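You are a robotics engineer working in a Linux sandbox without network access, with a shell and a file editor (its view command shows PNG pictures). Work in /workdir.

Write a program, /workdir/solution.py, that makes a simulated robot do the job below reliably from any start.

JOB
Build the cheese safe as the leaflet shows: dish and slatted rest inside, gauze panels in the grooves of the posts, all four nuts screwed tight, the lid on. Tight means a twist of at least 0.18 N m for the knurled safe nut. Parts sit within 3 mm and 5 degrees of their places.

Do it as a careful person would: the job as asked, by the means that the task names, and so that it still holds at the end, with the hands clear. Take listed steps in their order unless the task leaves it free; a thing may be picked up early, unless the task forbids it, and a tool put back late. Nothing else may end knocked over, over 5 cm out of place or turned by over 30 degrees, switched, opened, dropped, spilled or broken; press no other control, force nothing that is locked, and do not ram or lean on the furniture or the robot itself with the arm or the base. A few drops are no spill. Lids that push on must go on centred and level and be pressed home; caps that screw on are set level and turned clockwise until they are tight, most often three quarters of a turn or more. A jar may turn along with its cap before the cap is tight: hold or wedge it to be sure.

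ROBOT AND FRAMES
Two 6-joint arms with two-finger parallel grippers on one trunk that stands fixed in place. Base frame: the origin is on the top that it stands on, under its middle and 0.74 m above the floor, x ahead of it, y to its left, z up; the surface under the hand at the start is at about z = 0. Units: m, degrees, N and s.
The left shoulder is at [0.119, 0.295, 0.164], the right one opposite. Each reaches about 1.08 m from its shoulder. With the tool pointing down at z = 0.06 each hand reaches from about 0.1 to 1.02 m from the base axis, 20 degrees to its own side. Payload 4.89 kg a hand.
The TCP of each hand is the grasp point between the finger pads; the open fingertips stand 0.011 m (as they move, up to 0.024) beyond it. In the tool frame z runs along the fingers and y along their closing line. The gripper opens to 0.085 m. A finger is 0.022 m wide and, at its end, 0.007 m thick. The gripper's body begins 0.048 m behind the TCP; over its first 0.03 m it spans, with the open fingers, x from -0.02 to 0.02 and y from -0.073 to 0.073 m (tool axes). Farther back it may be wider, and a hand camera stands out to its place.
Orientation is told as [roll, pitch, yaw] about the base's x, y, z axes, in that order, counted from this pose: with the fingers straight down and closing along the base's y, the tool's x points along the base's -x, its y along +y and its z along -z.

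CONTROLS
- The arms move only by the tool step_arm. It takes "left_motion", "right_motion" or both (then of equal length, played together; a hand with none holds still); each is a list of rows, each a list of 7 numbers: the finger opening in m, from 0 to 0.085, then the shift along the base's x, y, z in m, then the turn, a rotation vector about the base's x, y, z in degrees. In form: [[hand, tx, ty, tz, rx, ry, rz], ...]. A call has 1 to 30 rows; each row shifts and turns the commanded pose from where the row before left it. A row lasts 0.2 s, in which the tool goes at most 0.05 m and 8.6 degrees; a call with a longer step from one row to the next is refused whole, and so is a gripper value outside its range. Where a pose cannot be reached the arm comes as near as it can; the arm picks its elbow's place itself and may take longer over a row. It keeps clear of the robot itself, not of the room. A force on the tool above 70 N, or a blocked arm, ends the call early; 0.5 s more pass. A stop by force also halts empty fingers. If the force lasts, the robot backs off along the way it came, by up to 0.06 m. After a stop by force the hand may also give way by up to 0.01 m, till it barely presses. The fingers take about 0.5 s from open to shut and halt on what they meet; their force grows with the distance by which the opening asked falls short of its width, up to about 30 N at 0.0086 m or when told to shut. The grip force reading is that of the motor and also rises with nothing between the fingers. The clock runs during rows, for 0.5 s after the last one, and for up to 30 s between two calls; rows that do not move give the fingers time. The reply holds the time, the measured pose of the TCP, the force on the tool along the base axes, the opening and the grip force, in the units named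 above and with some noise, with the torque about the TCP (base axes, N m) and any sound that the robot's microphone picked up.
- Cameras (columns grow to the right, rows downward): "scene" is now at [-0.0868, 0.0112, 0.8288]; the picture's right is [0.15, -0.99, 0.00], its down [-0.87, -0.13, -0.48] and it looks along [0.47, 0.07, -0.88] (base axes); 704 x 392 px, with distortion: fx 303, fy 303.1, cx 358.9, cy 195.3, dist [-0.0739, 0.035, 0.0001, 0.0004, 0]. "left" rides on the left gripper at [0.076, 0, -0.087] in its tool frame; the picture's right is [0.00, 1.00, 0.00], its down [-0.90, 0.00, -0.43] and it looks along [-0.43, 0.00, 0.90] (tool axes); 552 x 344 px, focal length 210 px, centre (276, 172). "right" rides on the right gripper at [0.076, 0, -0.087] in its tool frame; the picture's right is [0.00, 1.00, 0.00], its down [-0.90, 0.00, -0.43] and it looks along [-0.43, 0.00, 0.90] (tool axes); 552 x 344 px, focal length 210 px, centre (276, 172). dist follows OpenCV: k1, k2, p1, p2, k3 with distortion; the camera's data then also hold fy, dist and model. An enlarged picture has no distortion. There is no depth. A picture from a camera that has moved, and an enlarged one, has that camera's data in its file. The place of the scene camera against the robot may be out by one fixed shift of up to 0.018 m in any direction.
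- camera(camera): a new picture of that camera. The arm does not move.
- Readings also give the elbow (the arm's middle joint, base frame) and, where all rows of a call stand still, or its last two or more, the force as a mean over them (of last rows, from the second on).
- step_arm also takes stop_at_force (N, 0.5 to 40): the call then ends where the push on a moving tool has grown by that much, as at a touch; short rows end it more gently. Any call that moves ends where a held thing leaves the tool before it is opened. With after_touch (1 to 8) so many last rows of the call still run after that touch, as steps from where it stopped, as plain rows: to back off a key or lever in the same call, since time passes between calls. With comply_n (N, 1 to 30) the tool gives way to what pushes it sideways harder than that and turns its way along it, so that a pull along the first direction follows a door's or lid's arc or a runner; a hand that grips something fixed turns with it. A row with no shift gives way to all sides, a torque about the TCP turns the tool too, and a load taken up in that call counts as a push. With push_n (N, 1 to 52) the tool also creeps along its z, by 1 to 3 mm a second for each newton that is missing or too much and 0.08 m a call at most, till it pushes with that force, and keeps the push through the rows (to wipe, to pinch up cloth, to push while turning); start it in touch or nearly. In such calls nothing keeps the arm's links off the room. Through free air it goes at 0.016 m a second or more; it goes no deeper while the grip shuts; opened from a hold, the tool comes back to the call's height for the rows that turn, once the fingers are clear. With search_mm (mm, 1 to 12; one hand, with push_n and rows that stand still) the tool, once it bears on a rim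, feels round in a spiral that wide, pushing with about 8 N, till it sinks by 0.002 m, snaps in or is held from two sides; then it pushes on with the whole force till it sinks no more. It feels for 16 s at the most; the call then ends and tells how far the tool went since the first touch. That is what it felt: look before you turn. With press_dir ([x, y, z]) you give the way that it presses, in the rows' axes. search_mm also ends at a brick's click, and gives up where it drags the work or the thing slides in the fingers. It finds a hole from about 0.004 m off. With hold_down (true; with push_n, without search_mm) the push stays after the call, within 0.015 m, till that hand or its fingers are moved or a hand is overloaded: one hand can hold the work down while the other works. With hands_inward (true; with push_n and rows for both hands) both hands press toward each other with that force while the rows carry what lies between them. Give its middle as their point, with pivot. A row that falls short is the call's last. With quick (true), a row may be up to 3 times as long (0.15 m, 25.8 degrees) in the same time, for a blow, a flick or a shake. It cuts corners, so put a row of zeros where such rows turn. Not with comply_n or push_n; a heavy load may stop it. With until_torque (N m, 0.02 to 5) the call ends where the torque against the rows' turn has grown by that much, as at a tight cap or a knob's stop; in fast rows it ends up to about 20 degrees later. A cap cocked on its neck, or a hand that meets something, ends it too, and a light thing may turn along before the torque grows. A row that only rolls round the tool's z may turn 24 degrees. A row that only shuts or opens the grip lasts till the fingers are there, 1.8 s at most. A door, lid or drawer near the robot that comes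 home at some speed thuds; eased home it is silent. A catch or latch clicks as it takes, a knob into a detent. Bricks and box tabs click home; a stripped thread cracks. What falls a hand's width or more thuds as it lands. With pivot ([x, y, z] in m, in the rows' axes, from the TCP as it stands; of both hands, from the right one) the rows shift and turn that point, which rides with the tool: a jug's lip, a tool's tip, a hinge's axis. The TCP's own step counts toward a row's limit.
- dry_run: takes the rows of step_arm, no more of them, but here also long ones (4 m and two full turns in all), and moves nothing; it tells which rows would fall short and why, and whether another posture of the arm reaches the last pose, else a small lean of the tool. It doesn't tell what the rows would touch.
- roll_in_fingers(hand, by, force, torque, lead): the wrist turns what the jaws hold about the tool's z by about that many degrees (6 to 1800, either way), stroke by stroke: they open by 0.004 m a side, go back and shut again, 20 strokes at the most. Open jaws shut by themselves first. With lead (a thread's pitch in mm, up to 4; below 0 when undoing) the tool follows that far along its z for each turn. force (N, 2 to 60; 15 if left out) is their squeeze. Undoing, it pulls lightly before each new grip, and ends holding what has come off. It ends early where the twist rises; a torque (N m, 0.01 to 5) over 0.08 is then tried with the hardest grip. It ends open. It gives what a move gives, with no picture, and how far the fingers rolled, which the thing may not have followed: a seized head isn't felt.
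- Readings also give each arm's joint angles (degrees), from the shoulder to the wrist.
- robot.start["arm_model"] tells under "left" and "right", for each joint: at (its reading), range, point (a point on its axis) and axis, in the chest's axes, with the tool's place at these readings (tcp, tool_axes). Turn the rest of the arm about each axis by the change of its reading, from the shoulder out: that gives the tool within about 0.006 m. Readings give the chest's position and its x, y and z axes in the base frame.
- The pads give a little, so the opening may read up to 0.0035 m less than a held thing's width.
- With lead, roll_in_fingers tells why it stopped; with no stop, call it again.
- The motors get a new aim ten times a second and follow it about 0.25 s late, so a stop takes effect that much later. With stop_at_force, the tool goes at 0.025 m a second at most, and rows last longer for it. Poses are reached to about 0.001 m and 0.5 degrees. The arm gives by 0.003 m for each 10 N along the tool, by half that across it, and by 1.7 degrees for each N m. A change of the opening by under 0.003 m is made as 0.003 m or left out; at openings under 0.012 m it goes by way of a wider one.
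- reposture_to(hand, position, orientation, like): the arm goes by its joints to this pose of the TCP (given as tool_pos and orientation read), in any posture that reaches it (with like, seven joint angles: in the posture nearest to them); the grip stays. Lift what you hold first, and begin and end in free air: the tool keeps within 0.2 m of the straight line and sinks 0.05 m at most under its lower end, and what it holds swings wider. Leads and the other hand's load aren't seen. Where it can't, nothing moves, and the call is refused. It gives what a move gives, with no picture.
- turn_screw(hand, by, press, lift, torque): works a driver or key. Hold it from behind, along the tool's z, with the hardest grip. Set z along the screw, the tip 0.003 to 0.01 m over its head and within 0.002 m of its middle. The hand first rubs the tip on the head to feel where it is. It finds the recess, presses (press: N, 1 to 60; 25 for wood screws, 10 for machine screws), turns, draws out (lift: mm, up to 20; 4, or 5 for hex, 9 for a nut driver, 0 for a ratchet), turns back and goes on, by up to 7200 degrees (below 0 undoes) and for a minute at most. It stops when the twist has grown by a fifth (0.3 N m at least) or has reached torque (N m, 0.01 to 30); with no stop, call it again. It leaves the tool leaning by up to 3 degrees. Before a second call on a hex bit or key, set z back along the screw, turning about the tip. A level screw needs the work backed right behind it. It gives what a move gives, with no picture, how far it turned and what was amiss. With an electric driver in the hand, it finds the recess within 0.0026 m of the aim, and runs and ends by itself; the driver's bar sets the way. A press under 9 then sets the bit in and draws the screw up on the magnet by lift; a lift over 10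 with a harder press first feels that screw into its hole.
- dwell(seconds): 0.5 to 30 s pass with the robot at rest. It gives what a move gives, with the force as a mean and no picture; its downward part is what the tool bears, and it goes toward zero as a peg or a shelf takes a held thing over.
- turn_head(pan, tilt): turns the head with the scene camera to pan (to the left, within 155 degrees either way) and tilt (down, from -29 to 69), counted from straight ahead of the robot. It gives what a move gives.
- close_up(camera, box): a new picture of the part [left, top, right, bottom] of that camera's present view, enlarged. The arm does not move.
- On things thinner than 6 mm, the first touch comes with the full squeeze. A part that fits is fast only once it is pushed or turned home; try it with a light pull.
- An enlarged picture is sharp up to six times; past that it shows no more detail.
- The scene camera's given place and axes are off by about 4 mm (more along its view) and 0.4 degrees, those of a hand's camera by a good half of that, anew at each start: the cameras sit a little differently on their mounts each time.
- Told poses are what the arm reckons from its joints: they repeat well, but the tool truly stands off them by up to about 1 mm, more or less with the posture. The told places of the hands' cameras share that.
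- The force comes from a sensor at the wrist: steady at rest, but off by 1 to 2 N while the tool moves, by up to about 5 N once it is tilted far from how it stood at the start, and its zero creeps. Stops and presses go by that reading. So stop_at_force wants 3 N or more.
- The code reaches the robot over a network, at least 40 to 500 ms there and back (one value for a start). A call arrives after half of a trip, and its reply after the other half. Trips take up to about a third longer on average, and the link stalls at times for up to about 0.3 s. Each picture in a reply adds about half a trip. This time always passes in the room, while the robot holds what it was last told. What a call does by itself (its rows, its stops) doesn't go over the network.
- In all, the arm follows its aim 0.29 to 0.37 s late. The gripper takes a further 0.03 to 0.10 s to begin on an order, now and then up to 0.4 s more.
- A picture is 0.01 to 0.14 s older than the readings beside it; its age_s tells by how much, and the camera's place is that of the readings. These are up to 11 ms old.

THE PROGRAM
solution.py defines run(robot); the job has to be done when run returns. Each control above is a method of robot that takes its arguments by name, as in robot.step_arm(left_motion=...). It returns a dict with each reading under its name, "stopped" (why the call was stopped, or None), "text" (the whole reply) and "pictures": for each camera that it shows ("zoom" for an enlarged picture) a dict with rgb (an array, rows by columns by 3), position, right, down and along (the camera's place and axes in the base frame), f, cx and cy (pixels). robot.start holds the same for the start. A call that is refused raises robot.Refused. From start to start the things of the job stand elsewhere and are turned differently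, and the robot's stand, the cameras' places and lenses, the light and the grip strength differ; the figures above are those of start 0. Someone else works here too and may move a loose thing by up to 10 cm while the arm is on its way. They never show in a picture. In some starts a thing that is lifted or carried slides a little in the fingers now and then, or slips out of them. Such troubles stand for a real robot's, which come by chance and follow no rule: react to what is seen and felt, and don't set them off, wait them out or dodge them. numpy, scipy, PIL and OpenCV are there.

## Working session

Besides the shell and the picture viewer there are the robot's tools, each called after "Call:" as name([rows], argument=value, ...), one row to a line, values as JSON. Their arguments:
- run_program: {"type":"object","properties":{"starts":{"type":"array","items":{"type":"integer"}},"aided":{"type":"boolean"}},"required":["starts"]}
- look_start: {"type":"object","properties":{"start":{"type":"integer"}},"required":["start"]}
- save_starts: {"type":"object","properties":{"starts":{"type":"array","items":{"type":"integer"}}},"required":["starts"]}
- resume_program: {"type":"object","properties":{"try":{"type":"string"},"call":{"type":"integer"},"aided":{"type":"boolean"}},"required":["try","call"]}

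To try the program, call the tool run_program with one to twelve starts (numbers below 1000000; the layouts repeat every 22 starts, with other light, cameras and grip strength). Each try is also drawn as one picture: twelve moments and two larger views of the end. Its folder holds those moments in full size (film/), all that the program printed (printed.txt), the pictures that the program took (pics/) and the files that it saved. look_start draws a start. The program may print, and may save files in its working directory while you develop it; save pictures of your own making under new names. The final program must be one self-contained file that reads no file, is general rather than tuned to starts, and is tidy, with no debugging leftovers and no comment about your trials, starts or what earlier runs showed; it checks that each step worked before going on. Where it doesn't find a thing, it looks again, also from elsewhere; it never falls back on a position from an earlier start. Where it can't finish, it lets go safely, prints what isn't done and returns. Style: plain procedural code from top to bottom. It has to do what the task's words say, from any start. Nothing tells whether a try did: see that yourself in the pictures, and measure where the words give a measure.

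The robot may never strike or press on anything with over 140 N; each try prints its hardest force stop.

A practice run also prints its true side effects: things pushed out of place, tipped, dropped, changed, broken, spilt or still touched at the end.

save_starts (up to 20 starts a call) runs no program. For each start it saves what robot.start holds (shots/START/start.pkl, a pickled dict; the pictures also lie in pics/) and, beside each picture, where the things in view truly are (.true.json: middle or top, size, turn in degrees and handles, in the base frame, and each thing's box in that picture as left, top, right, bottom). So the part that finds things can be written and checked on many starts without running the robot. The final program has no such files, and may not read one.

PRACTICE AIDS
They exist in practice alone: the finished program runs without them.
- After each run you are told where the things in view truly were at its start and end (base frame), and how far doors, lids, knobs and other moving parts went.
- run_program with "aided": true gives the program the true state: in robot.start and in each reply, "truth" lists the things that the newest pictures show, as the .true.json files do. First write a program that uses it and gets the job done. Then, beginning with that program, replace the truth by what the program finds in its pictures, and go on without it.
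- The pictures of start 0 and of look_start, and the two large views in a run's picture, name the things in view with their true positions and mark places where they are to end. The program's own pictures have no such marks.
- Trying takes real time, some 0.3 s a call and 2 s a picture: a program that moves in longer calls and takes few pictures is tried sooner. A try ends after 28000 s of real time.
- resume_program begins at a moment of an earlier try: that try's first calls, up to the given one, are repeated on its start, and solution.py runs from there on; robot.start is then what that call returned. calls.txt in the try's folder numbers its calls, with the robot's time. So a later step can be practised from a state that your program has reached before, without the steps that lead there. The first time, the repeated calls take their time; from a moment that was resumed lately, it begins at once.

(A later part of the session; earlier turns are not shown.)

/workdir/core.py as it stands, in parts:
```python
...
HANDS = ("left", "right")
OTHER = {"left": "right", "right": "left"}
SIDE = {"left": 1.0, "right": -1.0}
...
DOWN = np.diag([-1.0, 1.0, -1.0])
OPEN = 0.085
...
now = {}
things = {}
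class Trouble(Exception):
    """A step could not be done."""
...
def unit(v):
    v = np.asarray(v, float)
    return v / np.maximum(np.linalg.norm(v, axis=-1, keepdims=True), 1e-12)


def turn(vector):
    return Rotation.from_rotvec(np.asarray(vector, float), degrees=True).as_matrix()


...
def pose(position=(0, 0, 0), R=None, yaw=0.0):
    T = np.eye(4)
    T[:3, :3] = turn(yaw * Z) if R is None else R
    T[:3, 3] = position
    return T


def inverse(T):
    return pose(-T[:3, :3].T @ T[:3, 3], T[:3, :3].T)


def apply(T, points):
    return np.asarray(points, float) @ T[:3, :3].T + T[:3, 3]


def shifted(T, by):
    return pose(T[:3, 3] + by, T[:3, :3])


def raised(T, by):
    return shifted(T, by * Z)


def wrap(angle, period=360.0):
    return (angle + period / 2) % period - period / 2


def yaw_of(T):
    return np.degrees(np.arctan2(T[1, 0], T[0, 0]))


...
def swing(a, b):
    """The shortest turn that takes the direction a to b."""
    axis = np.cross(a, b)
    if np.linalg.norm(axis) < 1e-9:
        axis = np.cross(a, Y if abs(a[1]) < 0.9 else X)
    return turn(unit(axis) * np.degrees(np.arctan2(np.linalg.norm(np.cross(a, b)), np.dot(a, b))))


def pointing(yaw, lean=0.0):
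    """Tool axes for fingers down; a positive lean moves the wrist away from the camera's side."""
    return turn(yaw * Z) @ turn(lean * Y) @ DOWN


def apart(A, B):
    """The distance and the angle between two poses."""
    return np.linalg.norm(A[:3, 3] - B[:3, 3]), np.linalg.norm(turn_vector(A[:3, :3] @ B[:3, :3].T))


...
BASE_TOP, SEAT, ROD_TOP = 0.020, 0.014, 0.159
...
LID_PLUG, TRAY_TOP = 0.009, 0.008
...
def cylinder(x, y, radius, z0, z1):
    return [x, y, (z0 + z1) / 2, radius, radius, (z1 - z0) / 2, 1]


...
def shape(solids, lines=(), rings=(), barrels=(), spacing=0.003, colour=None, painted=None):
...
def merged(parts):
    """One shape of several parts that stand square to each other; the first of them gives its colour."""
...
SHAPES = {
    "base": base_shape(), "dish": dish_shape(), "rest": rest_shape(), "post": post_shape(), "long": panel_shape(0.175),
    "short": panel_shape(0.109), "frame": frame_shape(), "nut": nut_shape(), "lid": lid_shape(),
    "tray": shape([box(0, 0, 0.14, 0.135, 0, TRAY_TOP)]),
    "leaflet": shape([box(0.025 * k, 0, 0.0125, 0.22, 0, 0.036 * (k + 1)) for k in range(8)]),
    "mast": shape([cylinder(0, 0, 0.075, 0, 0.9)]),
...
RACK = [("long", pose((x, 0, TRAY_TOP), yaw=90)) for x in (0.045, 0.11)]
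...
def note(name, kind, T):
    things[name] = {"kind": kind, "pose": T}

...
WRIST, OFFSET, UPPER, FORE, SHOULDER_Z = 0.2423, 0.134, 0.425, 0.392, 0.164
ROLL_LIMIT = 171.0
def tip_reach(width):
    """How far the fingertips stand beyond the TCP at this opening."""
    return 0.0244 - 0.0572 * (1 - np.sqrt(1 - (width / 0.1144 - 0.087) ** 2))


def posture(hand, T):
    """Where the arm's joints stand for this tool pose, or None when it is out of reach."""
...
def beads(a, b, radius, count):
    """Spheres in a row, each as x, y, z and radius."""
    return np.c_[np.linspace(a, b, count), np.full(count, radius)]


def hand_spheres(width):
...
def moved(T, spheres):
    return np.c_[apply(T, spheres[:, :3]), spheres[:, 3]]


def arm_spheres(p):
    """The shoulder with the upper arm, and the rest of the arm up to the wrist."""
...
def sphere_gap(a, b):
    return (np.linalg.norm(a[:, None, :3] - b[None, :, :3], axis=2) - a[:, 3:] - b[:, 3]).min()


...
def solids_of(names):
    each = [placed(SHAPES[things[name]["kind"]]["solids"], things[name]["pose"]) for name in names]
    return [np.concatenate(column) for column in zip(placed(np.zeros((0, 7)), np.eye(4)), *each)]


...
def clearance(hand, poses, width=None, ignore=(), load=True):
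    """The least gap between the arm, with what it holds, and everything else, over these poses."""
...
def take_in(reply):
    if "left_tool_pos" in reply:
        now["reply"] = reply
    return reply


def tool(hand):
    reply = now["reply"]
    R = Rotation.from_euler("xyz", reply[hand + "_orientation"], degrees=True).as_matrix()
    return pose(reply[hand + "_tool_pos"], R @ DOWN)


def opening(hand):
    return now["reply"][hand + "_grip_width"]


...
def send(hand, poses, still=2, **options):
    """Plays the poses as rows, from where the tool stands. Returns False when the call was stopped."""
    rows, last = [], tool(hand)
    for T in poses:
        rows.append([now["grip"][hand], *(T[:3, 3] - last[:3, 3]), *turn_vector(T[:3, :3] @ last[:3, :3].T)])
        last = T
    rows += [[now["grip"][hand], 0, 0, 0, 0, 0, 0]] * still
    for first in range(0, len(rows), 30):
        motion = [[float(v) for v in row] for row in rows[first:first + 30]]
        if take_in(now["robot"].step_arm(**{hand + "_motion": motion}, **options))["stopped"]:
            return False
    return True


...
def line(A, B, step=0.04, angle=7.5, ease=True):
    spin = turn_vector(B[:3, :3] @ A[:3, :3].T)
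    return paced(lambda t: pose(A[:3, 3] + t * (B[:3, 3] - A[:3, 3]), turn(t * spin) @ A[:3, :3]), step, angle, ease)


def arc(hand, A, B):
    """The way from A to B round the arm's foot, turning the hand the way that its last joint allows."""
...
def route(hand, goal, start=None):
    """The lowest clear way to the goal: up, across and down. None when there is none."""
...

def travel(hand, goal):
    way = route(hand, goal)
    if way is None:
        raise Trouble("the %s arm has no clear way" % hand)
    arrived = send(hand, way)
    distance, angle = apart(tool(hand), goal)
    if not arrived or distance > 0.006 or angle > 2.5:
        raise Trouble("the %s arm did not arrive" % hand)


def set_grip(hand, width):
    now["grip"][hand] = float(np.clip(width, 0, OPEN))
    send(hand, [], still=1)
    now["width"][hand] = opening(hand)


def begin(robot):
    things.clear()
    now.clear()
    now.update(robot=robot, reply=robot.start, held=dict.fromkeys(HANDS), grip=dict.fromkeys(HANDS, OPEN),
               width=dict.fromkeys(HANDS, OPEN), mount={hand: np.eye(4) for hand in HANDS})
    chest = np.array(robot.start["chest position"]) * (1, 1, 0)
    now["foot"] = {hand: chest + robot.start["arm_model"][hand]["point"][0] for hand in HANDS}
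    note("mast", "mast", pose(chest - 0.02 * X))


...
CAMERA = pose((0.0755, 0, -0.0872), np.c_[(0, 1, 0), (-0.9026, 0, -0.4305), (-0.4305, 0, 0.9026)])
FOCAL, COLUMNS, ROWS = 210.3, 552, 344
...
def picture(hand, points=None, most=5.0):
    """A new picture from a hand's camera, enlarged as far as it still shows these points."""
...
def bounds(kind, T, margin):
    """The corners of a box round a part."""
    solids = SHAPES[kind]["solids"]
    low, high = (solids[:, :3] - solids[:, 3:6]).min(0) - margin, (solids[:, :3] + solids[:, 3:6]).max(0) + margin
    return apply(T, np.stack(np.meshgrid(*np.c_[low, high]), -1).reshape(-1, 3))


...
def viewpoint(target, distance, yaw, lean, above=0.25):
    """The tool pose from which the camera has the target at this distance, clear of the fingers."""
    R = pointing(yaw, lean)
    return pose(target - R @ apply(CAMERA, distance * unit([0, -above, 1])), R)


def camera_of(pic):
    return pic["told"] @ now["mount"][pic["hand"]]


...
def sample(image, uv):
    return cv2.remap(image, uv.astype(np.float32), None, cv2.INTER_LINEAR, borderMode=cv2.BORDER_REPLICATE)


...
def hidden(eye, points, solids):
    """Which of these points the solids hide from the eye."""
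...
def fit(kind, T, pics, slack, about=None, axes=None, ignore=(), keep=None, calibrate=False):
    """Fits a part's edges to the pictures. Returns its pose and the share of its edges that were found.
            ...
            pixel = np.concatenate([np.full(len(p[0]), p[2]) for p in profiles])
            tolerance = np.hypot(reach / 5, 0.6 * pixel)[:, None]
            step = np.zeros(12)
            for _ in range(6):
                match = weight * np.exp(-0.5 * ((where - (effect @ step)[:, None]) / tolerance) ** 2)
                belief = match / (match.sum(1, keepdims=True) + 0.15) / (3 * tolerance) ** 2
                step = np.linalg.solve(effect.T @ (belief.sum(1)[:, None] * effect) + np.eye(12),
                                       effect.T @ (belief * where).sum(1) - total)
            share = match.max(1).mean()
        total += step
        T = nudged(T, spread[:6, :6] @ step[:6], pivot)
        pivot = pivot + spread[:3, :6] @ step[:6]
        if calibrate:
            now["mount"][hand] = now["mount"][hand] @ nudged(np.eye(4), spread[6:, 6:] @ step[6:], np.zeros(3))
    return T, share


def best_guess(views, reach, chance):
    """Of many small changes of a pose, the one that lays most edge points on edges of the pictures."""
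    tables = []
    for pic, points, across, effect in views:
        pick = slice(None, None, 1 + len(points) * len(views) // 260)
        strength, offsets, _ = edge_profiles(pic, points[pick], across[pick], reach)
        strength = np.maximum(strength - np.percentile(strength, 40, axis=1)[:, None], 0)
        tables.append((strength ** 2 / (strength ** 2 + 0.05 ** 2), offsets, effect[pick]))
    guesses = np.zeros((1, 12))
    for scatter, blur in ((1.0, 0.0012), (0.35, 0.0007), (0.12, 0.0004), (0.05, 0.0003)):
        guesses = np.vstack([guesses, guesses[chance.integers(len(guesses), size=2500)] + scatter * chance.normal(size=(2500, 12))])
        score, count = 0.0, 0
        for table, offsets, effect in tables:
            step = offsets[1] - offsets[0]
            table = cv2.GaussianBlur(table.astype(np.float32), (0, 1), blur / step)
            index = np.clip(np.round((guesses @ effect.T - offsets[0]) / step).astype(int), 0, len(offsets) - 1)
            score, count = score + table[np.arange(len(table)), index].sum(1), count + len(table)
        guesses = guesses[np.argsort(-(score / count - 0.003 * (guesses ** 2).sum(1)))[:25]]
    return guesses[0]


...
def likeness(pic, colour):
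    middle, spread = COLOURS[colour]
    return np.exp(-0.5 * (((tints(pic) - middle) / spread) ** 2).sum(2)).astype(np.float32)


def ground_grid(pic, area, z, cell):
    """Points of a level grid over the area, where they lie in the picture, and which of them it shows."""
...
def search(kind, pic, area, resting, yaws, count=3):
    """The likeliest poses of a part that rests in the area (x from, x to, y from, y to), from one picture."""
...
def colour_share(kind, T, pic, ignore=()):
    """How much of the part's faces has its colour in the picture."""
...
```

```bash
cd /workdir && python3 - <<'E'
s=open('src/d_see.py').read()
s=s.replace('''            share = match.max(1).mean()
''','''            share = found_share(match.max(1), effect[:, :6])
''')
s=s.replace('''def best_guess(''','''def found_share(found, effect):
    """The share of the edges that were found, marked down where those that fix one direction are missing."""
    floor = 4e-6 * np.eye(6)
    weakest = np.linalg.eigvals(np.linalg.solve(effect.T @ effect + floor, effect.T @ (found[:, None] * effect) + found.mean() * floor))
    now["weak"] = (round(found.mean(), 2), round(weakest.real.min(), 2), len(found))  # dev
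    return np.sqrt(found.mean() * max(weakest.real.min(), 0))


def best_guess(''')
open('src/d_see.py','w').write(s)
s=open('src/c_arm.py').read()
s=s.replace('''        now["reply"] = reply
    return reply''','''        now["reply"] = reply
        for hand, held in now["held"].items():
            if held:
                things[held["name"]]["pose"] = tool(hand) @ held["pose"]
    return reply''')
s=s.replace('''def travel(hand, goal):
    way = route(hand, goal)
    if way is None:''','''def travel(hand, goal, way=None):
    way = way or route(hand, goal)
    if way is None:''')
s=s.replace('''def set_grip(''','''def creep(hand, goal, step=0.001, limit=4.0):
    """Moves in a straight line. Returns False where the tool touched something on the way."""
    return send(hand, line(tool(hand), goal, step, 1.0, ease=False), stop_at_force=limit)


def set_grip(''')
s=s.replace('''        if take_in(now["robot"].step_arm(**{hand + "_motion": motion}, **options))["stopped"]:
''','''        if take_in(now["robot"].step_arm(**{hand + "_motion": motion}, **options))["stopped"]:
            log("STOP", now["reply"]["stopped"][:90], state(hand))
''')
s=s.replace('''    things.clear()
''','''    things.clear()
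    SHAPES["safe"] = SHAPES["base"]
''').replace('''mount={hand: np.eye(4) for hand in HANDS})''','''mount={hand: np.eye(4) for hand in HANDS}, built={})''')
open('src/c_arm.py','w').write(s)
E
cat > src/e_find.py <<'E'
# ---------------------------------------------------------------- looking

TABLE = (0.0, 0.75, -0.6, 0.72)
GOOD = 0.36

# For each kind: the height that it usually stands at, how far it may then lean, and the turns that look different.
STANDS = {
    "safe": (0.0, 0.15, range(0, 180, 3)), "dish": (0.004, 10.0, [0]), "rest": (0.004, 4.0, range(0, 180, 4)),
    "post": (TRAY_TOP, 1.0, range(0, 360, 10)), "long": (TRAY_TOP, 1.0, range(0, 180, 3)),
    "short": (TRAY_TOP, 1.0, range(0, 180, 3)), "frame": (0.018, 0.5, range(0, 180, 3)),
    "lid": (TRAY_TOP, 1.0, range(0, 180, 3)), "nut": (0.004, 6.0, [0]), "rack": (0.0, 0.15, range(0, 360, 3)),
}


def angle_between(a, b):
    return np.degrees(np.arccos(np.clip(unit(a) @ unit(b), -1, 1)))


def view_is_free(hand, T, target, ignore):
    eye = (T @ CAMERA)[:3, 3]
    arms = [p for p in (posture(hand, T), posture(OTHER[hand], tool(OTHER[hand]))) if p]
    spheres = np.vstack([np.vstack(arm_spheres(p)) for p in arms] + [moved(tool(OTHER[hand]), hand_spheres(OPEN))])
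    others = solids_of([name for name in things if name not in ignore])
    return sphere_gap(beads(target, eye, 0.01, 12)[:-3], spheres) > 0 and not hidden(eye, target[None], others)[0]


def look_at(hand, target, distance, earlier=(), ignore=()):
    """Brings a hand's camera to where it has a free view of the target, from another side than in the earlier pictures."""
    roll, options = posture(hand, tool(hand))["roll"], []
    for lean in (10, -12, 34, 52):
        for yaw in range(-180, 180, 20):
            T = viewpoint(target, distance, yaw, lean)
            p, ray = posture(hand, T), (T @ CAMERA)[:3, 3] - target
            if p and all(angle_between(ray, camera_of(pic)[:3, 3] - target) > 21 for pic in earlier):
                options.append((abs(p["roll"] - roll) / 120 + abs(p["roll"]) / 300 + abs(lean - 10) / 40, T))
    for _, T in sorted(options, key=lambda option: option[0]):
        if clearance(hand, [T]) > 0.015 and view_is_free(hand, T, target, ignore):
            way = route(hand, T)
            if way:
                travel(hand, T, way)
                return True
    return False


def fits(kind, T, pics, slack, ignore=(), **options):
    """The part's pose in the pictures and how sure that is; naught where the colour is not the part's."""
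    T, share = fit(kind, T, pics, slack, ignore=ignore, **options)
    colour = max(colour_share(kind, T, pic, ignore) for pic in pics)
    log("   fit", kind, show(T), "share %.2f" % share, now.get("weak"), "colour %.2f" % colour, "zoom %.1f" % (pics[-1]["f"] / FOCAL))
    return T, share if colour > 0.5 else 0.0


def slack_of(kind, shift):
    lean = STANDS[kind][1]
    spin = 0.001 if len(STANDS[kind][2]) == 1 else min(np.degrees(shift / np.abs(SHAPES[kind]["points"][:, 0]).max()), 6)
    return shift, shift, min(shift, 0.001 + 0.0006 * lean), lean, lean, spin


def measure(hand, name, shift=0.002, earlier=()):
    """Fits a thing in a close picture near its known pose. Returns the picture, or None when the thing is not there."""
    kind, T = things[name]["kind"], things[name]["pose"]
    pic = picture(hand, bounds(kind, T, 0.004 + 2 * shift))
    T, share = fits(kind, T, [*earlier, pic], slack_of(kind, shift), [name], axes=T[:3, :3])
    if share < GOOD:
        return None
    things[name]["pose"] = T
    return pic


def spot(hand, name, kind, pic, area):
    """Searches an area of a picture for a thing and checks the best matches in close pictures."""
    height, _, yaws = STANDS[kind]
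    template = "base" if kind == "safe" else kind
    matches = [fits(kind, T, [pic], slack_of(kind, 0.003), [name]) for T in search(template, pic, area, pose(height * Z), yaws)]
    for T, share in sorted(matches, key=lambda match: -match[1]):
        taken = any(things[other]["kind"] == kind and apart(things[other]["pose"], T)[0] < 0.015 for other in things if other != name)
        if share > 0.7 * GOOD and not taken:
            T, share = fits(kind, T, [picture(hand, bounds(kind, T, 0.012))], slack_of(kind, 0.003), [name])
            if share > GOOD + 0.05:
                note(name, kind, T)
                return True
    return False


def area_round(place, radius):
    return (max(place[0] - radius, TABLE[0]), min(place[0] + radius, TABLE[1]),
            max(place[1] - radius, TABLE[2]), min(place[1] + radius, TABLE[3]))


def corners_of(area, margin=0.0):
    return np.array([(x, y, z) for x in (area[0] - margin, area[1] + margin) for y in (area[2] - margin, area[3] + margin)
                     for z in (0, 0.1)])


def locate(hand, name, kind, place):
    """Looks for a thing round a place, from several sides and ever more widely."""
    things.pop(name, None)
    earlier = []
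    for radius, distance in ((0.13, 0.32), (0.13, 0.32), (0.3, 0.44), (0.3, 0.44)):
        if look_at(hand, np.array([place[0], place[1], 0.02]), distance, earlier):
            area = area_round(place, radius)
            earlier.append(picture(hand, corners_of(area, 0.03)))
            if spot(hand, name, kind, earlier[-1], area):
                return
    raise Trouble("the %s was not found" % name)


def lookout(hand, target):
    """A high tool pose from which the camera sees the target, with the arm's first joint as it stands."""
    wrist = now["foot"][hand] + turn(posture(hand, tool(hand))["pan"] * Z) @ (0.38, -SIDE[hand] * OFFSET, 0.63)
    R = DOWN
    for _ in range(4):
        eye = wrist + R @ (CAMERA[:3, 3] + WRIST * Z)
        R = swing(DOWN @ CAMERA[:3, :3] @ unit([0, -0.25, 1]), unit(target - eye)) @ DOWN
    return pose(wrist + WRIST * R[:, 2], R)


def survey(hand, wanted, area):
    """Looks over an area from above, without swinging the shoulder across things that are not yet known."""
    middle = np.array([area[0] + area[1], area[2] + area[3], 0.06]) / 2
    for offset in ((0, 0, 0), (-0.12, 0, 0), (0.12, 0, 0), (0, 0.15, 0), (0, -0.15, 0)):
        send(hand, arc(hand, tool(hand), lookout(hand, middle + offset)) or [])
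        pic = picture(hand)
        for name in wanted:
            if name not in things:
                spot(hand, name, name, pic, area)
        if all(name in things for name in wanted):
            return pic
    raise Trouble("the %s was not found" % " and the ".join(name for name in wanted if name not in things))


def note_cloth(pic):
    """Notes a heap of blue cloth as a hill of cylinders, so that the arms keep off it."""
    cell = 0.004
    grid, uv, shown = ground_grid(pic, TABLE[:2] + (TABLE[2] - 0.15, 0.0), 0.02, cell)
    mask = np.uint8((sample(likeness(pic, "blue"), uv) > 0.15) & shown)
    count, labels, sizes, _ = cv2.connectedComponentsWithStats(cv2.morphologyEx(mask, cv2.MORPH_CLOSE, np.ones((5, 5))))
    heaps = [k for k in range(1, count) if sizes[k, 4] * cell ** 2 > 0.008]
    if not heaps:
        return
    rim = max(cv2.findContours(np.uint8(labels == max(heaps, key=lambda k: sizes[k, 4])), cv2.RETR_EXTERNAL, cv2.CHAIN_APPROX_NONE)[0], key=len)
    depth = cv2.distanceTransform(cv2.drawContours(0 * mask, [rim], 0, 1, -1), cv2.DIST_L2, 5) * cell
    solids = []
    for inset, height in ((0.004, 0.03), (0.025, 0.065), (0.045, 0.10), (0.06, 0.13)):
        left = depth - inset
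        for _ in range(6 if inset < 0.01 else 2):
            i, j = np.unravel_index(left.argmax(), left.shape)
            if left[i, j] > 0.004:
                solids.append(cylinder(*grid[i, j, :2], left[i, j], 0, height))
                left = cv2.circle(left, (int(j), int(i)), int(left[i, j] / cell), 0, -1)
    SHAPES["cloth"] = shape(solids)
    note("cloth", "cloth", np.eye(4))


def brass_spots(pic, area):
    """The middles of the nut-sized brass patches that a picture shows in the area."""
    cell = 0.0015
    grid, uv, shown = ground_grid(pic, area, 0.013, cell)
    brass = np.float32((sample(likeness(pic, "brass") - likeness(pic, "wood"), uv) > 0.1) & shown)
    disc = cv2.getStructuringElement(cv2.MORPH_ELLIPSE, (17, 17))
    filled, spots = cv2.filter2D(brass, -1, disc / disc.sum()), []
    while filled.max() > 0.35 and len(spots) < 8:
        i, j = np.unravel_index(filled.argmax(), filled.shape)
        near = np.linalg.norm(grid - grid[i, j], axis=2) < 0.018
        spots.append(grid[near & (brass > 0)].mean(0))
        filled[np.linalg.norm(grid - spots[-1], axis=2) < 0.023] = 0
    return spots


def calibrate(hand, leans):
    """Finds how the camera sits on its hand, from views of the base with the hand rolled and leant."""
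    above, pics = things["safe"]["pose"][:3, 3] + 0.25 * Z, []
    pan = posture(hand, pose(above, DOWN))["pan"]
    views = [pose(above, pointing(pan + roll)) for roll in (-120, 0, 120)]
    views += [viewpoint(above - 0.22 * Z, 0.32, pan + roll, lean) for roll, lean in leans]
    for T in views:
        way = route(hand, T)
        if way:
            travel(hand, T, way)
            pic = measure(hand, "safe", 0.003)
            if pic is None:
                raise Trouble("the base is not where it was")
            pics.append(pic)
    if len(pics) < 2:
        raise Trouble("the %s camera has no view of the base" % hand)
    things["safe"]["pose"], _ = fits("safe", things["safe"]["pose"], pics, (0.003, 0.003, 0.0007, 0.1, 0.1, 1.0), ["safe"], calibrate=True)
    log("mount", hand, show(now["mount"][hand]), len(pics))


E
cat > src/f_hand.py <<'E'
# ---------------------------------------------------------------- taking and setting down

ANY_WAY = range(0, 360, 20)

# For each kind: points between the pads, how far the fingertips go beyond them, the part's width there,
# the opening for the approach, and the hand's possible turns about the part.
GRIPS = {
    "dish": ([(0, 0, 0.0145)], 0.006, 0.042, 0.058, ANY_WAY),
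    "rest": ([(0, 0, 0.040)], 0.007, 0.018, 0.026, (0, 180)),
    "post": ([(0, 0, 0.102)], 0.010, 0.024, 0.040, (0, 90, 180, 270)),
    "long": ([(0, 0, 0.101)], 0.009, 0.006, 0.022, (0, 180)),
    "short": ([(0, 0, 0.101)], 0.009, 0.006, 0.022, (0, 180)),
    "frame": ([(0, 0.0625, 0.006), (0, -0.0625, 0.006)], 0.008, 0.035, 0.052, (0, 180)),
    "lid": ([(0, 0, 0.036)], 0.010, 0.026, 0.044, (0, 90, 180, 270)),
    "nut": ([(0, 0, 0.0105)], 0.0075, 0.0265, 0.038, ANY_WAY),
}


def grasp_pose(kind, point, yaw, lean):
    """The tool's pose in the part's axes."""
    _, beyond, width, _, _ = GRIPS[kind]
    R = pointing(yaw, lean)
    beyond -= 0.008 * abs(np.sin(np.radians(lean)))
    return pose(np.array(point) - (tip_reach(width) - beyond) * R[:, 2], R)


def along_axis(T, by):
    return shifted(T, by * T[:3, 2])


def can_work(hand, part, grasp, width, rise, ignore):
    """The clearance of the hand at a part's pose, and on its straight way up from there."""
    low = clearance(hand, [part @ grasp], width, ignore, load=False)
    if low < 0:
        return low
    return min(low + 0.01, clearance(hand, [along_axis(part, h) @ grasp for h in (0.02, rise / 2, rise)], width, ignore, load=False) + 0.004)


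def best_place(hand, kind, grasp, places, rise):
    """Of a part's possible places, the one that the hand reaches best with this grasp, and its cost."""
    best = (np.inf, None)
    for k, place in enumerate(places):
        part = things["safe"]["pose"] @ place
        p = posture(hand, part @ grasp)
        if p and abs(p["roll"]) < ROLL_LIMIT - 8:
            cost = abs(p["roll"]) / 400 + 0.001 * k
            if cost < best[0]:
                room = can_work(hand, part, grasp, GRIPS[kind][2] + 0.008, rise, ["safe"])
                best = min(best, (cost + max(0.025 - room, 0) * 60, place), key=lambda b: b[0]) if room > 0.012 else best
    return best


def plan_grasp(hand, name, places, rise, leans=(0, -15, 15, -28, 28, -40, 40)):
    """The grasp with which the hand can both take the part where it is and set it in one of its places."""
    kind, part = things[name]["kind"], things[name]["pose"]
    points, _, _, width, yaws = GRIPS[kind]
    best = (np.inf, None)
    for lean in leans:
        for point in points:
            for yaw in yaws:
                grasp = grasp_pose(kind, point, yaw, lean)
                p = posture(hand, part @ grasp)
                if p is None or abs(p["roll"]) > ROLL_LIMIT - 8:
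                    continue
                cost = abs(lean + 3) / 30 + abs(p["roll"]) / 400
                if cost < best[0]:
                    room = can_work(hand, part, grasp, width, 0.06, [name])
                    cost += max(0.02 - room, 0) * 60 if room > 0.0105 else np.inf
                if cost < best[0]:
                    best = min(best, (cost + best_place(hand, kind, grasp, places, rise)[0], grasp), key=lambda b: b[0])
    log("plan", name, "cost %.2f" % best[0], best[1] is not None and show(best[1] @ pose(R=DOWN)))
    return best[1]


def is_holding(hand):
    held = now["held"][hand]
    return held is not None and abs(opening(hand) + 0.0012 - held["width"]) < 0.003


def measure_held(hand, shift=0.001):
    """Finds how the part sits between the fingers."""
    held = now["held"][hand]
    name = held["name"]
    kind = things[name]["kind"]
    if not is_holding(hand):
        raise Trouble("the %s slipped out of the fingers" % name)
    pic = picture(hand, bounds(kind, things[name]["pose"], 0.008))
    T, tries = tool(hand), []
    for scale in (1, 4):
        slack = (scale * shift, 0.0004, scale * shift, 0.3, 1.2 * scale, 1.5 if kind == "lid" else 0.3)
        tries.append(fits(kind, T @ held["pose"], [pic], slack, [name], axes=T[:3, :3], about=apply(T, (0, 0, 0.012))))
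    part, share = tries[tries[1][1] > tries[0][1] + 0.04]
    if share < 0.8 * GOOD:
        raise Trouble("the %s is not seen in the fingers" % name)
    log("held", name, "change", show(inverse(T) @ part @ inverse(held["pose"])))
    held["pose"], things[name]["pose"] = inverse(T) @ part, part


def pick(hand, name, grasp):
    """Takes a part with this grasp, after a last look from just above it. Returns False where the part has moved."""
    kind = things[name]["kind"]
    _, _, width, wide, _ = GRIPS[kind]
    set_grip(hand, wide)
    first = things[name]["pose"]
    travel(hand, along_axis(first, 0.04) @ grasp)
    if measure(hand, name, 0.003) is None:
        return False
    if apart(first, things[name]["pose"])[0] > 0.0015:
        send(hand, line(tool(hand), along_axis(things[name]["pose"], 0.04) @ grasp))
        if measure(hand, name, 0.0015) is None:
            return False
    part = things[name]["pose"]
    send(hand, line(tool(hand), along_axis(part, 0.036) @ grasp), still=1)
    arrived = creep(hand, part @ grasp, 0.003, 6.0)
    log("at grasp", name, show(inverse(part @ grasp) @ tool(hand)), state(hand))
    if arrived:
        set_grip(hand, 0.0)
        log("closed", state(hand))
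        now["held"][hand] = {"name": name, "pose": inverse(tool(hand)) @ part, "width": width}
        now["held"][hand]["pose"][1, 3] -= apply(now["held"][hand]["pose"], grasp[:3, 3])[1]
        if is_holding(hand):
            if not creep(hand, along_axis(part, 0.035) @ inverse(part) @ tool(hand), 0.005, 15.0):
                raise Trouble("the %s does not come free" % name)
            return True
        now["held"][hand] = None
        set_grip(hand, wide)
    send(hand, line(tool(hand), along_axis(part, 0.04) @ grasp, 0.01))
    return False


def let_go(hand, rise=0.04):
    """Opens the fingers a little and draws them off upward."""
    width = opening(hand)
    now["held"][hand] = None
    set_grip(hand, width + 0.009)
    send(hand, line(tool(hand), raised(tool(hand), rise), 0.012), still=1)


def aim(hand, place, height):
    """The tool pose that has the held part at this height over its place in the safe."""
    return raised(things["safe"]["pose"] @ place, height) @ inverse(now["held"][hand]["pose"])


def miss(hand, place):
    """Where the held part stands against its place, in the place's axes."""
    return inverse(things["safe"]["pose"] @ place) @ things[now["held"][hand]["name"]]["pose"]


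def line_up(hand, place, height):
    """Holds the part over its place, measuring both the part and the safe."""
    travel(hand, aim(hand, place, height + 0.012))
    measure_held(hand)
    if measure(hand, "safe", 0.002) is None:
        raise Trouble("the safe is not where it was")
    send(hand, line(tool(hand), aim(hand, place, height)))
    measure_held(hand, 0.0005)
    measure(hand, "safe", 0.001)
    log("lined up", show(miss(hand, place)))


def lower(hand, place, entries):
    """Lowers the held part into its place, slowly at the heights where it enters something."""
    for entry in entries:
        if not creep(hand, aim(hand, place, entry + 0.003), 0.005, 8.0):
            return False
        log("before entry", show(miss(hand, place)), state(hand))
        through = creep(hand, aim(hand, place, max(entry - 0.008, 0.002)))
        log("after entry", through, show(miss(hand, place)), state(hand))
        if not through:
            return False
    if miss(hand, place)[2, 3] > 0.005 and not creep(hand, aim(hand, place, 0.003), 0.005, 8.0):
        return False
    touched = not creep(hand, aim(hand, place, -0.005))
    log("seated", touched, show(miss(hand, place)), state(hand))
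    return miss(hand, place)[2, 3] < 0.003


def build_in(name, place):
    """Makes a part that sits in its place a piece of the safe's shape."""
    now["built"][name] = (things.pop(name)["kind"], place)
    SHAPES["safe"] = merged([("base", np.eye(4)), *now["built"].values()])


E
cat > src/g_steps.py <<'E'
# ---------------------------------------------------------------- getting ready

def look_round():
    """Finds the base and both trays, and notes what the arms must keep off."""
    for hand in HANDS:
        send(hand, line(tool(hand), raised(tool(hand), 0.39 - tool(hand)[2, 3])), still=0)
    pic = survey("right", ("safe", "frame", "lid"), (0.08, 0.5, -0.45, 0.25))
    tray = things["frame"]["pose"][:3, 3] * (1, 1, 0) - 0.056 * X
    note("tray", "tray", pose(tray))
    note("leaflet", "leaflet", pose(tray + (0.16, -0.075, 0)))
    note_cloth(pic)
    for k, place in enumerate(brass_spots(pic, area_round(tray, 0.33))):
        note("brass %d" % k, "nut", pose(place * (1, 1, 0)))
    pic = survey("left", ("rack",), (0.15, 0.55, 0.15, 0.6))
    rack = things.pop("rack")["pose"]
    note("rack", "tray", rack)
    for k, (kind, T) in enumerate(RACK):
        note("%s %d" % (kind, k), kind, rack @ T)
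    for name in ("rest", "dish"):
        spot("left", name, name, pic, area_round(rack[:3, 3] + 0.1 * X, 0.35))


def park(hand):
    """Takes an arm out of the other's way, as far to its own side as its shoulder may swing."""
    middle = (things["rack"]["pose"][1, 3] + things["tray"]["pose"][1, 3]) / 2
    for aside in (0.4, 0.35, 0.3, 0.25, 0.2, 0.15):
        goal = pose((0.5, middle + SIDE[hand] * aside, 0.37), DOWN)
        way = clearance(hand, [goal]) > 0.015 and route(hand, goal)
        if way:
            return travel(hand, goal, way)


def sliding_way(grasp, goal):
    """The clearest way along which the right hand can slide the base to the goal, and its clearance."""
    start, best = things["safe"]["pose"], (-1.0, None)
    now["held"]["right"] = {"name": "safe", "pose": inverse(grasp), "width": 0.043}
    for share, turned in ((0.5, 0.5), (0.7, 0.0), (0.25, 0.0), (0.25, 1.0), (0.0, 0.0)):
        place = start[:3, 3] + (goal - start)[:3, 3] * (share, 1, 0)
        between = pose(place, turn(turned * wrap(yaw_of(goal) - yaw_of(start)) * Z) @ start[:3, :3])
        way = line(start @ grasp, between @ grasp, 0.012, 4.0) + line(between @ grasp, goal @ grasp, 0.012, 4.0)
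        room = min(clearance("right", way, 0.044), 0.015)
        best = max(best, (room, way), key=lambda b: b[0])
    now["held"]["right"] = None
    return best


def draw_base_out():
    """Slides the base to the free ground between the trays, where both arms reach all of it."""
    middle = (things["rack"]["pose"][:3, 3] + things["tray"]["pose"][:3, 3]) / 2
    for _ in range(4):
        base = things["safe"]["pose"]
        goal = pose((0.41, middle[1], base[2, 3]), yaw=90 + 180 * np.round((yaw_of(base) - 90) / 180))
        if apart(base, goal)[0] < 0.03 and apart(base, goal)[1] < 15:
            return
        options = []
        for side in (1, -1):
            for yaw in (90, -90):
                grasp = pose((side * 0.042, 0, 0.038), pointing(yaw))
                if can_work("right", base, grasp, 0.044, 0.15, ["safe"]) > 0.012:
                    options.append((sliding_way(grasp, goal)[0] - abs(posture("right", base @ grasp)["roll"]) / 1e5, grasp))
        room, grasp = max(options, key=lambda option: option[0], default=(-1, None))
        log("drag room", room)
        if room < -0.004:
            raise Trouble("there is no room to slide the base out")
        set_grip("right", 0.044)
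        travel("right", raised(base @ grasp, 0.15))
        if measure("right", "safe", 0.002):
            base = things["safe"]["pose"]
            send("right", line(tool("right"), raised(base @ grasp, 0.14)), still=0)
            if creep("right", raised(base @ grasp, 0.01), 0.005, 6.0):
                creep("right", raised(base @ grasp, -0.004))
                log("in slot", show(inverse(base) @ tool("right")), state("right"))
                if tool("right")[2, 3] < base[2, 3] + 0.04:
                    send("right", [raised(tool("right"), 0.001)])
                    set_grip("right", 0.0)
                    grasp = inverse(base) @ tool("right")
                    if opening("right") > 0.038:
                        send("right", sliding_way(grasp, goal)[1] or [])
                        things["safe"]["pose"] = tool("right") @ inverse(grasp)
                    set_grip("right", 0.046)
            send("right", line(tool("right"), raised(tool("right"), 0.19 - tool("right")[2, 3]), 0.02))
        if not measure("right", "safe", 0.003):
            locate("right", "safe", "safe", things["safe"]["pose"][:3, 3])
    raise Trouble("the base could not be slid out")


def get_ready():
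    look_round()
    park("left")
    calibrate("right", [])
    draw_base_out()
    calibrate("right", [(0, 35), (0, -12)])
    park("right")
    calibrate("left", [(0, 35), (0, -12)])


# ---------------------------------------------------------------- the steps of the leaflet

def put_in(hand, name, kind, places, entries):
    rise = entries[0] + 0.03
    if name not in things:
        locate(hand, name, kind, things["rack"]["pose"][:3, 3] + 0.23 * X)
    for _ in range(3):
        grasp = plan_grasp(hand, name, places, rise)
        if pick(hand, name, grasp):
            break
        locate(hand, name, kind, things[name]["pose"][:3, 3])
    measure_held(hand)
    place = best_place(hand, kind, inverse(now["held"][hand]["pose"]), places, rise)[1]
    line_up(hand, place, entries[0] + 0.014)
    checkpoint(name + " lined up", place=place)
    if not lower(hand, place, entries):
        raise Trouble("the %s did not go in" % name)
    let_go(hand)
    measure(hand, name, 0.001)
    log("placed", name, show(inverse(things["safe"]["pose"] @ place) @ things[name]["pose"]))
    build_in(name, place)
    checkpoint(name + " done")
    return place


E
cat > exp/devlog.py <<'E'
import pickle, base64, zlib, time, traceback
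LOG = open("log.txt", "w")
def log(*a):
    print("%6.1f" % now["reply"].get("clock", 0), *a, file=LOG, flush=True)
def show(T):
    return "[%.1f %.1f %.1f | %.1f %.1f %.1f]" % (*(T[:3, 3] * 1e3), *Rotation.from_matrix(T[:3, :3]).as_euler("xyz", degrees=True))
def state(h):
    r = now["reply"]
    return "tool %s F %s T %s w %.4f g %.0f" % (show(tool(h) @ pose(R=DOWN)), r[h + "_force"], r[h + "_torque"], r[h + "_grip_width"], r[h + "_grasp_force"])
class Counting:
    def __init__(s, r, n=0): s.r, s.n, s.start, s.Refused = r, n, r.start, r.Refused
    def __getattr__(s, k):
        def f(**kw):
            s.n += 1
            out = getattr(s.r, k)(**kw)
            s.last = out
            return out
        return f
def checkpoint(label, **extra):
    take_in(now["robot"].dwell(seconds=0.5))
    n = now["robot"].n
    log("CHECKPOINT", label, "call", n)
    pickle.dump(dict(things=things, now={k: v for k, v in now.items() if k not in ("robot", "reply")}, cloth=SHAPES.get("cloth"), extra=extra, n=n), open("cp_%d.pkl" % n, "wb"))
def restore(robot, blob):
    d = pickle.loads(zlib.decompress(base64.b64decode(blob)))
    things.clear(); things.update(d["things"]); now.clear(); now.update(d["now"]); now.update(robot=Counting(robot, d["n"]), reply=robot.start)
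    if d["cloth"]: SHAPES["cloth"] = d["cloth"]
    SHAPES["safe"] = merged([("base", np.eye(4)), *now["built"].values()])
    return d["extra"]
def guarded(f):
    try: f()
    except Exception as e:
        log(traceback.format_exc()); print("FAILED", repr(e))
E
cat > exp/s1.py <<'E'
def run(robot):
    begin(Counting(robot))
    def body():
        get_ready()
        checkpoint("ready")
        put_in("left", "dish", "dish", [pose(SEAT * Z, yaw=a) for a in ANY_WAY], [0.006])
        put_in("left", "rest", "rest", [pose(SEAT * Z, yaw=a) for a in (0, 180)], [0.006])
    guarded(body)
E
cat > build.sh <<'E'
#!/bin/bash
# usage: build.sh [experiment file]; with CP=path/to/cp.pkl the state is embedded as BLOB. Without arguments: final file.
cat src/[a-y]_*.py > core0.py
cat core0.py exp/devlog.py | sed 's/^LOG = open("log.txt", "w")/import sys; LOG = sys.stdout/' > core.py
if [ -n "$1" ]; then
  cat core0.py exp/devlog.py "$@" > solution.py
  if [ -n "$CP" ]; then python3 -c "
import sys,base64,zlib
print('BLOB = %r' % base64.b64encode(zlib.compress(open('$CP','rb').read())))" >> solution.py; fi
else cat core0.py src/z_run.py | grep -v -E '^\s*(log|checkpoint)\(|# dev$' > solution.py; fi
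python3 -m py_compile solution.py
E
./build.sh exp/s1.py
```

```text
(no output)
```

Call:
run_program(starts=[121,122])

```text
start 121: the program ran to its end; ended at 140 s after 81 calls; force stops 0; side effects: none; picture: runs/010_start121/film.png
truly, at the start (base frame, m): cheese safe base middle [0.194, -0.01, 0.08], turned -176.0 degrees; grooved safe post middle [0.225, 0.484, 0.066], turned 90.0 degrees; grooved safe post middle [0.225, 0.418, 0.066], turned 90.0 degrees; grooved safe post middle [0.225, 0.352, 0.066], turned 90.0 degrees; grooved safe post middle [0.225, 0.286, 0.066], turned 90.0 degrees; long gauze panel middle [0.375, 0.385, 0.063], turned -90.0 degrees; long gauze panel middle [0.44, 0.385, 0.063], turned -90.0 degrees; short gauze panel middle [0.305, 0.454, 0.063], turned -90.0 degrees; short gauze panel middle [0.305, 0.316, 0.063], turned -90.0 degrees; little vinegar dish middle [0.606, 0.246, 0.014], turned -132.0 degrees; slatted cheese rest middle [0.571, 0.403, 0.03], turned 100.0 degrees; safe top frame middle [0.386, -0.285, 0.024], turned -90.0 degrees; cheese safe lid middle [0.242, -0.233, 0.03], turned -90.0 degrees; knurled safe nut middle [0.092, -0.314, 0.009], turned 161.0 degrees; knurled safe nut middle [0.401, -0.136, 0.009], turned 173.0 degrees; knurled safe nut middle [0.271, -0.347, 0.017], turned -90.0 degrees
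truly, at the end (base frame, m): cheese safe base middle [0.41, 0.049, 0.08], turned -91.0 degrees; grooved safe post middle [0.225, 0.484, 0.066], turned 90.0 degrees; grooved safe post middle [0.225, 0.418, 0.066], turned 90.0 degrees; grooved safe post middle [0.225, 0.352, 0.066], turned 90.0 degrees; grooved safe post middle [0.225, 0.286, 0.066], turned 90.0 degrees; long gauze panel middle [0.375, 0.385, 0.063], turned -90.0 degrees; long gauze panel middle [0.44, 0.385, 0.063], turned -90.0 degrees; short gauze panel middle [0.305, 0.454, 0.063], turned -90.0 degrees; short gauze panel middle [0.305, 0.316, 0.063], turned -90.0 degrees; little vinegar dish middle [0.606, 0.246, 0.014], turned -132.0 degrees; slatted cheese rest middle [0.571, 0.403, 0.03], turned 100.0 degrees; safe top frame middle [0.386, -0.285, 0.024], turned -90.0 degrees; cheese safe lid middle [0.242, -0.233, 0.03], turned -90.0 degrees; knurled safe nut middle [0.092, -0.314, 0.009], turned 161.0 degrees; knurled safe nut middle [0.401, -0.136, 0.009], turned 173.0 degrees; knurled safe nut middle [0.271, -0.347, 0.017], turned -90.0 degrees
FAILED TypeError("'NoneType' object is not subscriptable")

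start 122: the program ran to its end; ended at 25 s after 19 calls; force stops 0; side effects: none; picture: runs/010_start122/film.png
truly, at the start (base frame, m): cheese safe base middle [0.167, 0.071, 0.08], turned -102.0 degrees; grooved safe post middle [0.225, 0.534, 0.066], turned 90.0 degrees; grooved safe post middle [0.225, 0.468, 0.066], turned 90.0 degrees; grooved safe post middle [0.225, 0.402, 0.066], turned 90.0 degrees; grooved safe post middle [0.225, 0.336, 0.066], turned 90.0 degrees; long gauze panel middle [0.375, 0.435, 0.063], turned -90.0 degrees; long gauze panel middle [0.44, 0.435, 0.063], turned -90.0 degrees; short gauze panel middle [0.305, 0.504, 0.063], turned -90.0 degrees; short gauze panel middle [0.305, 0.366, 0.063], turned -90.0 degrees; little vinegar dish middle [0.6, 0.366, 0.018], turned 94.0 degrees; slatted cheese rest middle [0.554, 0.484, 0.03], turned -92.0 degrees; safe top frame middle [0.386, -0.235, 0.024], turned -90.0 degrees; cheese safe lid middle [0.242, -0.183, 0.03], turned -90.0 degrees; knurled safe nut middle [0.117, -0.251, 0.009], turned 101.0 degrees; knurled safe nut middle [0.225, -0.342, 0.017], turned -102.0 degrees; knurled safe nut middle [0.271, -0.297, 0.017], turned -90.0 degrees
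truly, at the end (base frame, m): cheese safe base middle [0.167, 0.071, 0.08], turned -102.0 degrees; grooved safe post middle [0.225, 0.534, 0.066], turned 90.0 degrees; grooved safe post middle [0.225, 0.468, 0.066], turned 90.0 degrees; grooved safe post middle [0.225, 0.402, 0.066], turned 90.0 degrees; grooved safe post middle [0.225, 0.336, 0.066], turned 90.0 degrees; long gauze panel middle [0.375, 0.435, 0.063], turned -90.0 degrees; long gauze panel middle [0.44, 0.435, 0.063], turned -90.0 degrees; short gauze panel middle [0.305, 0.504, 0.063], turned -90.0 degrees; short gauze panel middle [0.305, 0.366, 0.063], turned -90.0 degrees; little vinegar dish middle [0.6, 0.366, 0.018], turned 94.0 degrees; slatted cheese rest middle [0.554, 0.484, 0.03], turned -92.0 degrees; safe top frame middle [0.386, -0.235, 0.024], turned -90.0 degrees; cheese safe lid middle [0.242, -0.183, 0.03], turned -90.0 degrees; knurled safe nut middle [0.117, -0.251, 0.009], turned 101.0 degrees; knurled safe nut middle [0.225, -0.342, 0.017], turned -102.0 degrees; knurled safe nut middle [0.271, -0.297, 0.017], turned -90.0 degrees
FAILED Trouble('there is no room to slide the base out')
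```

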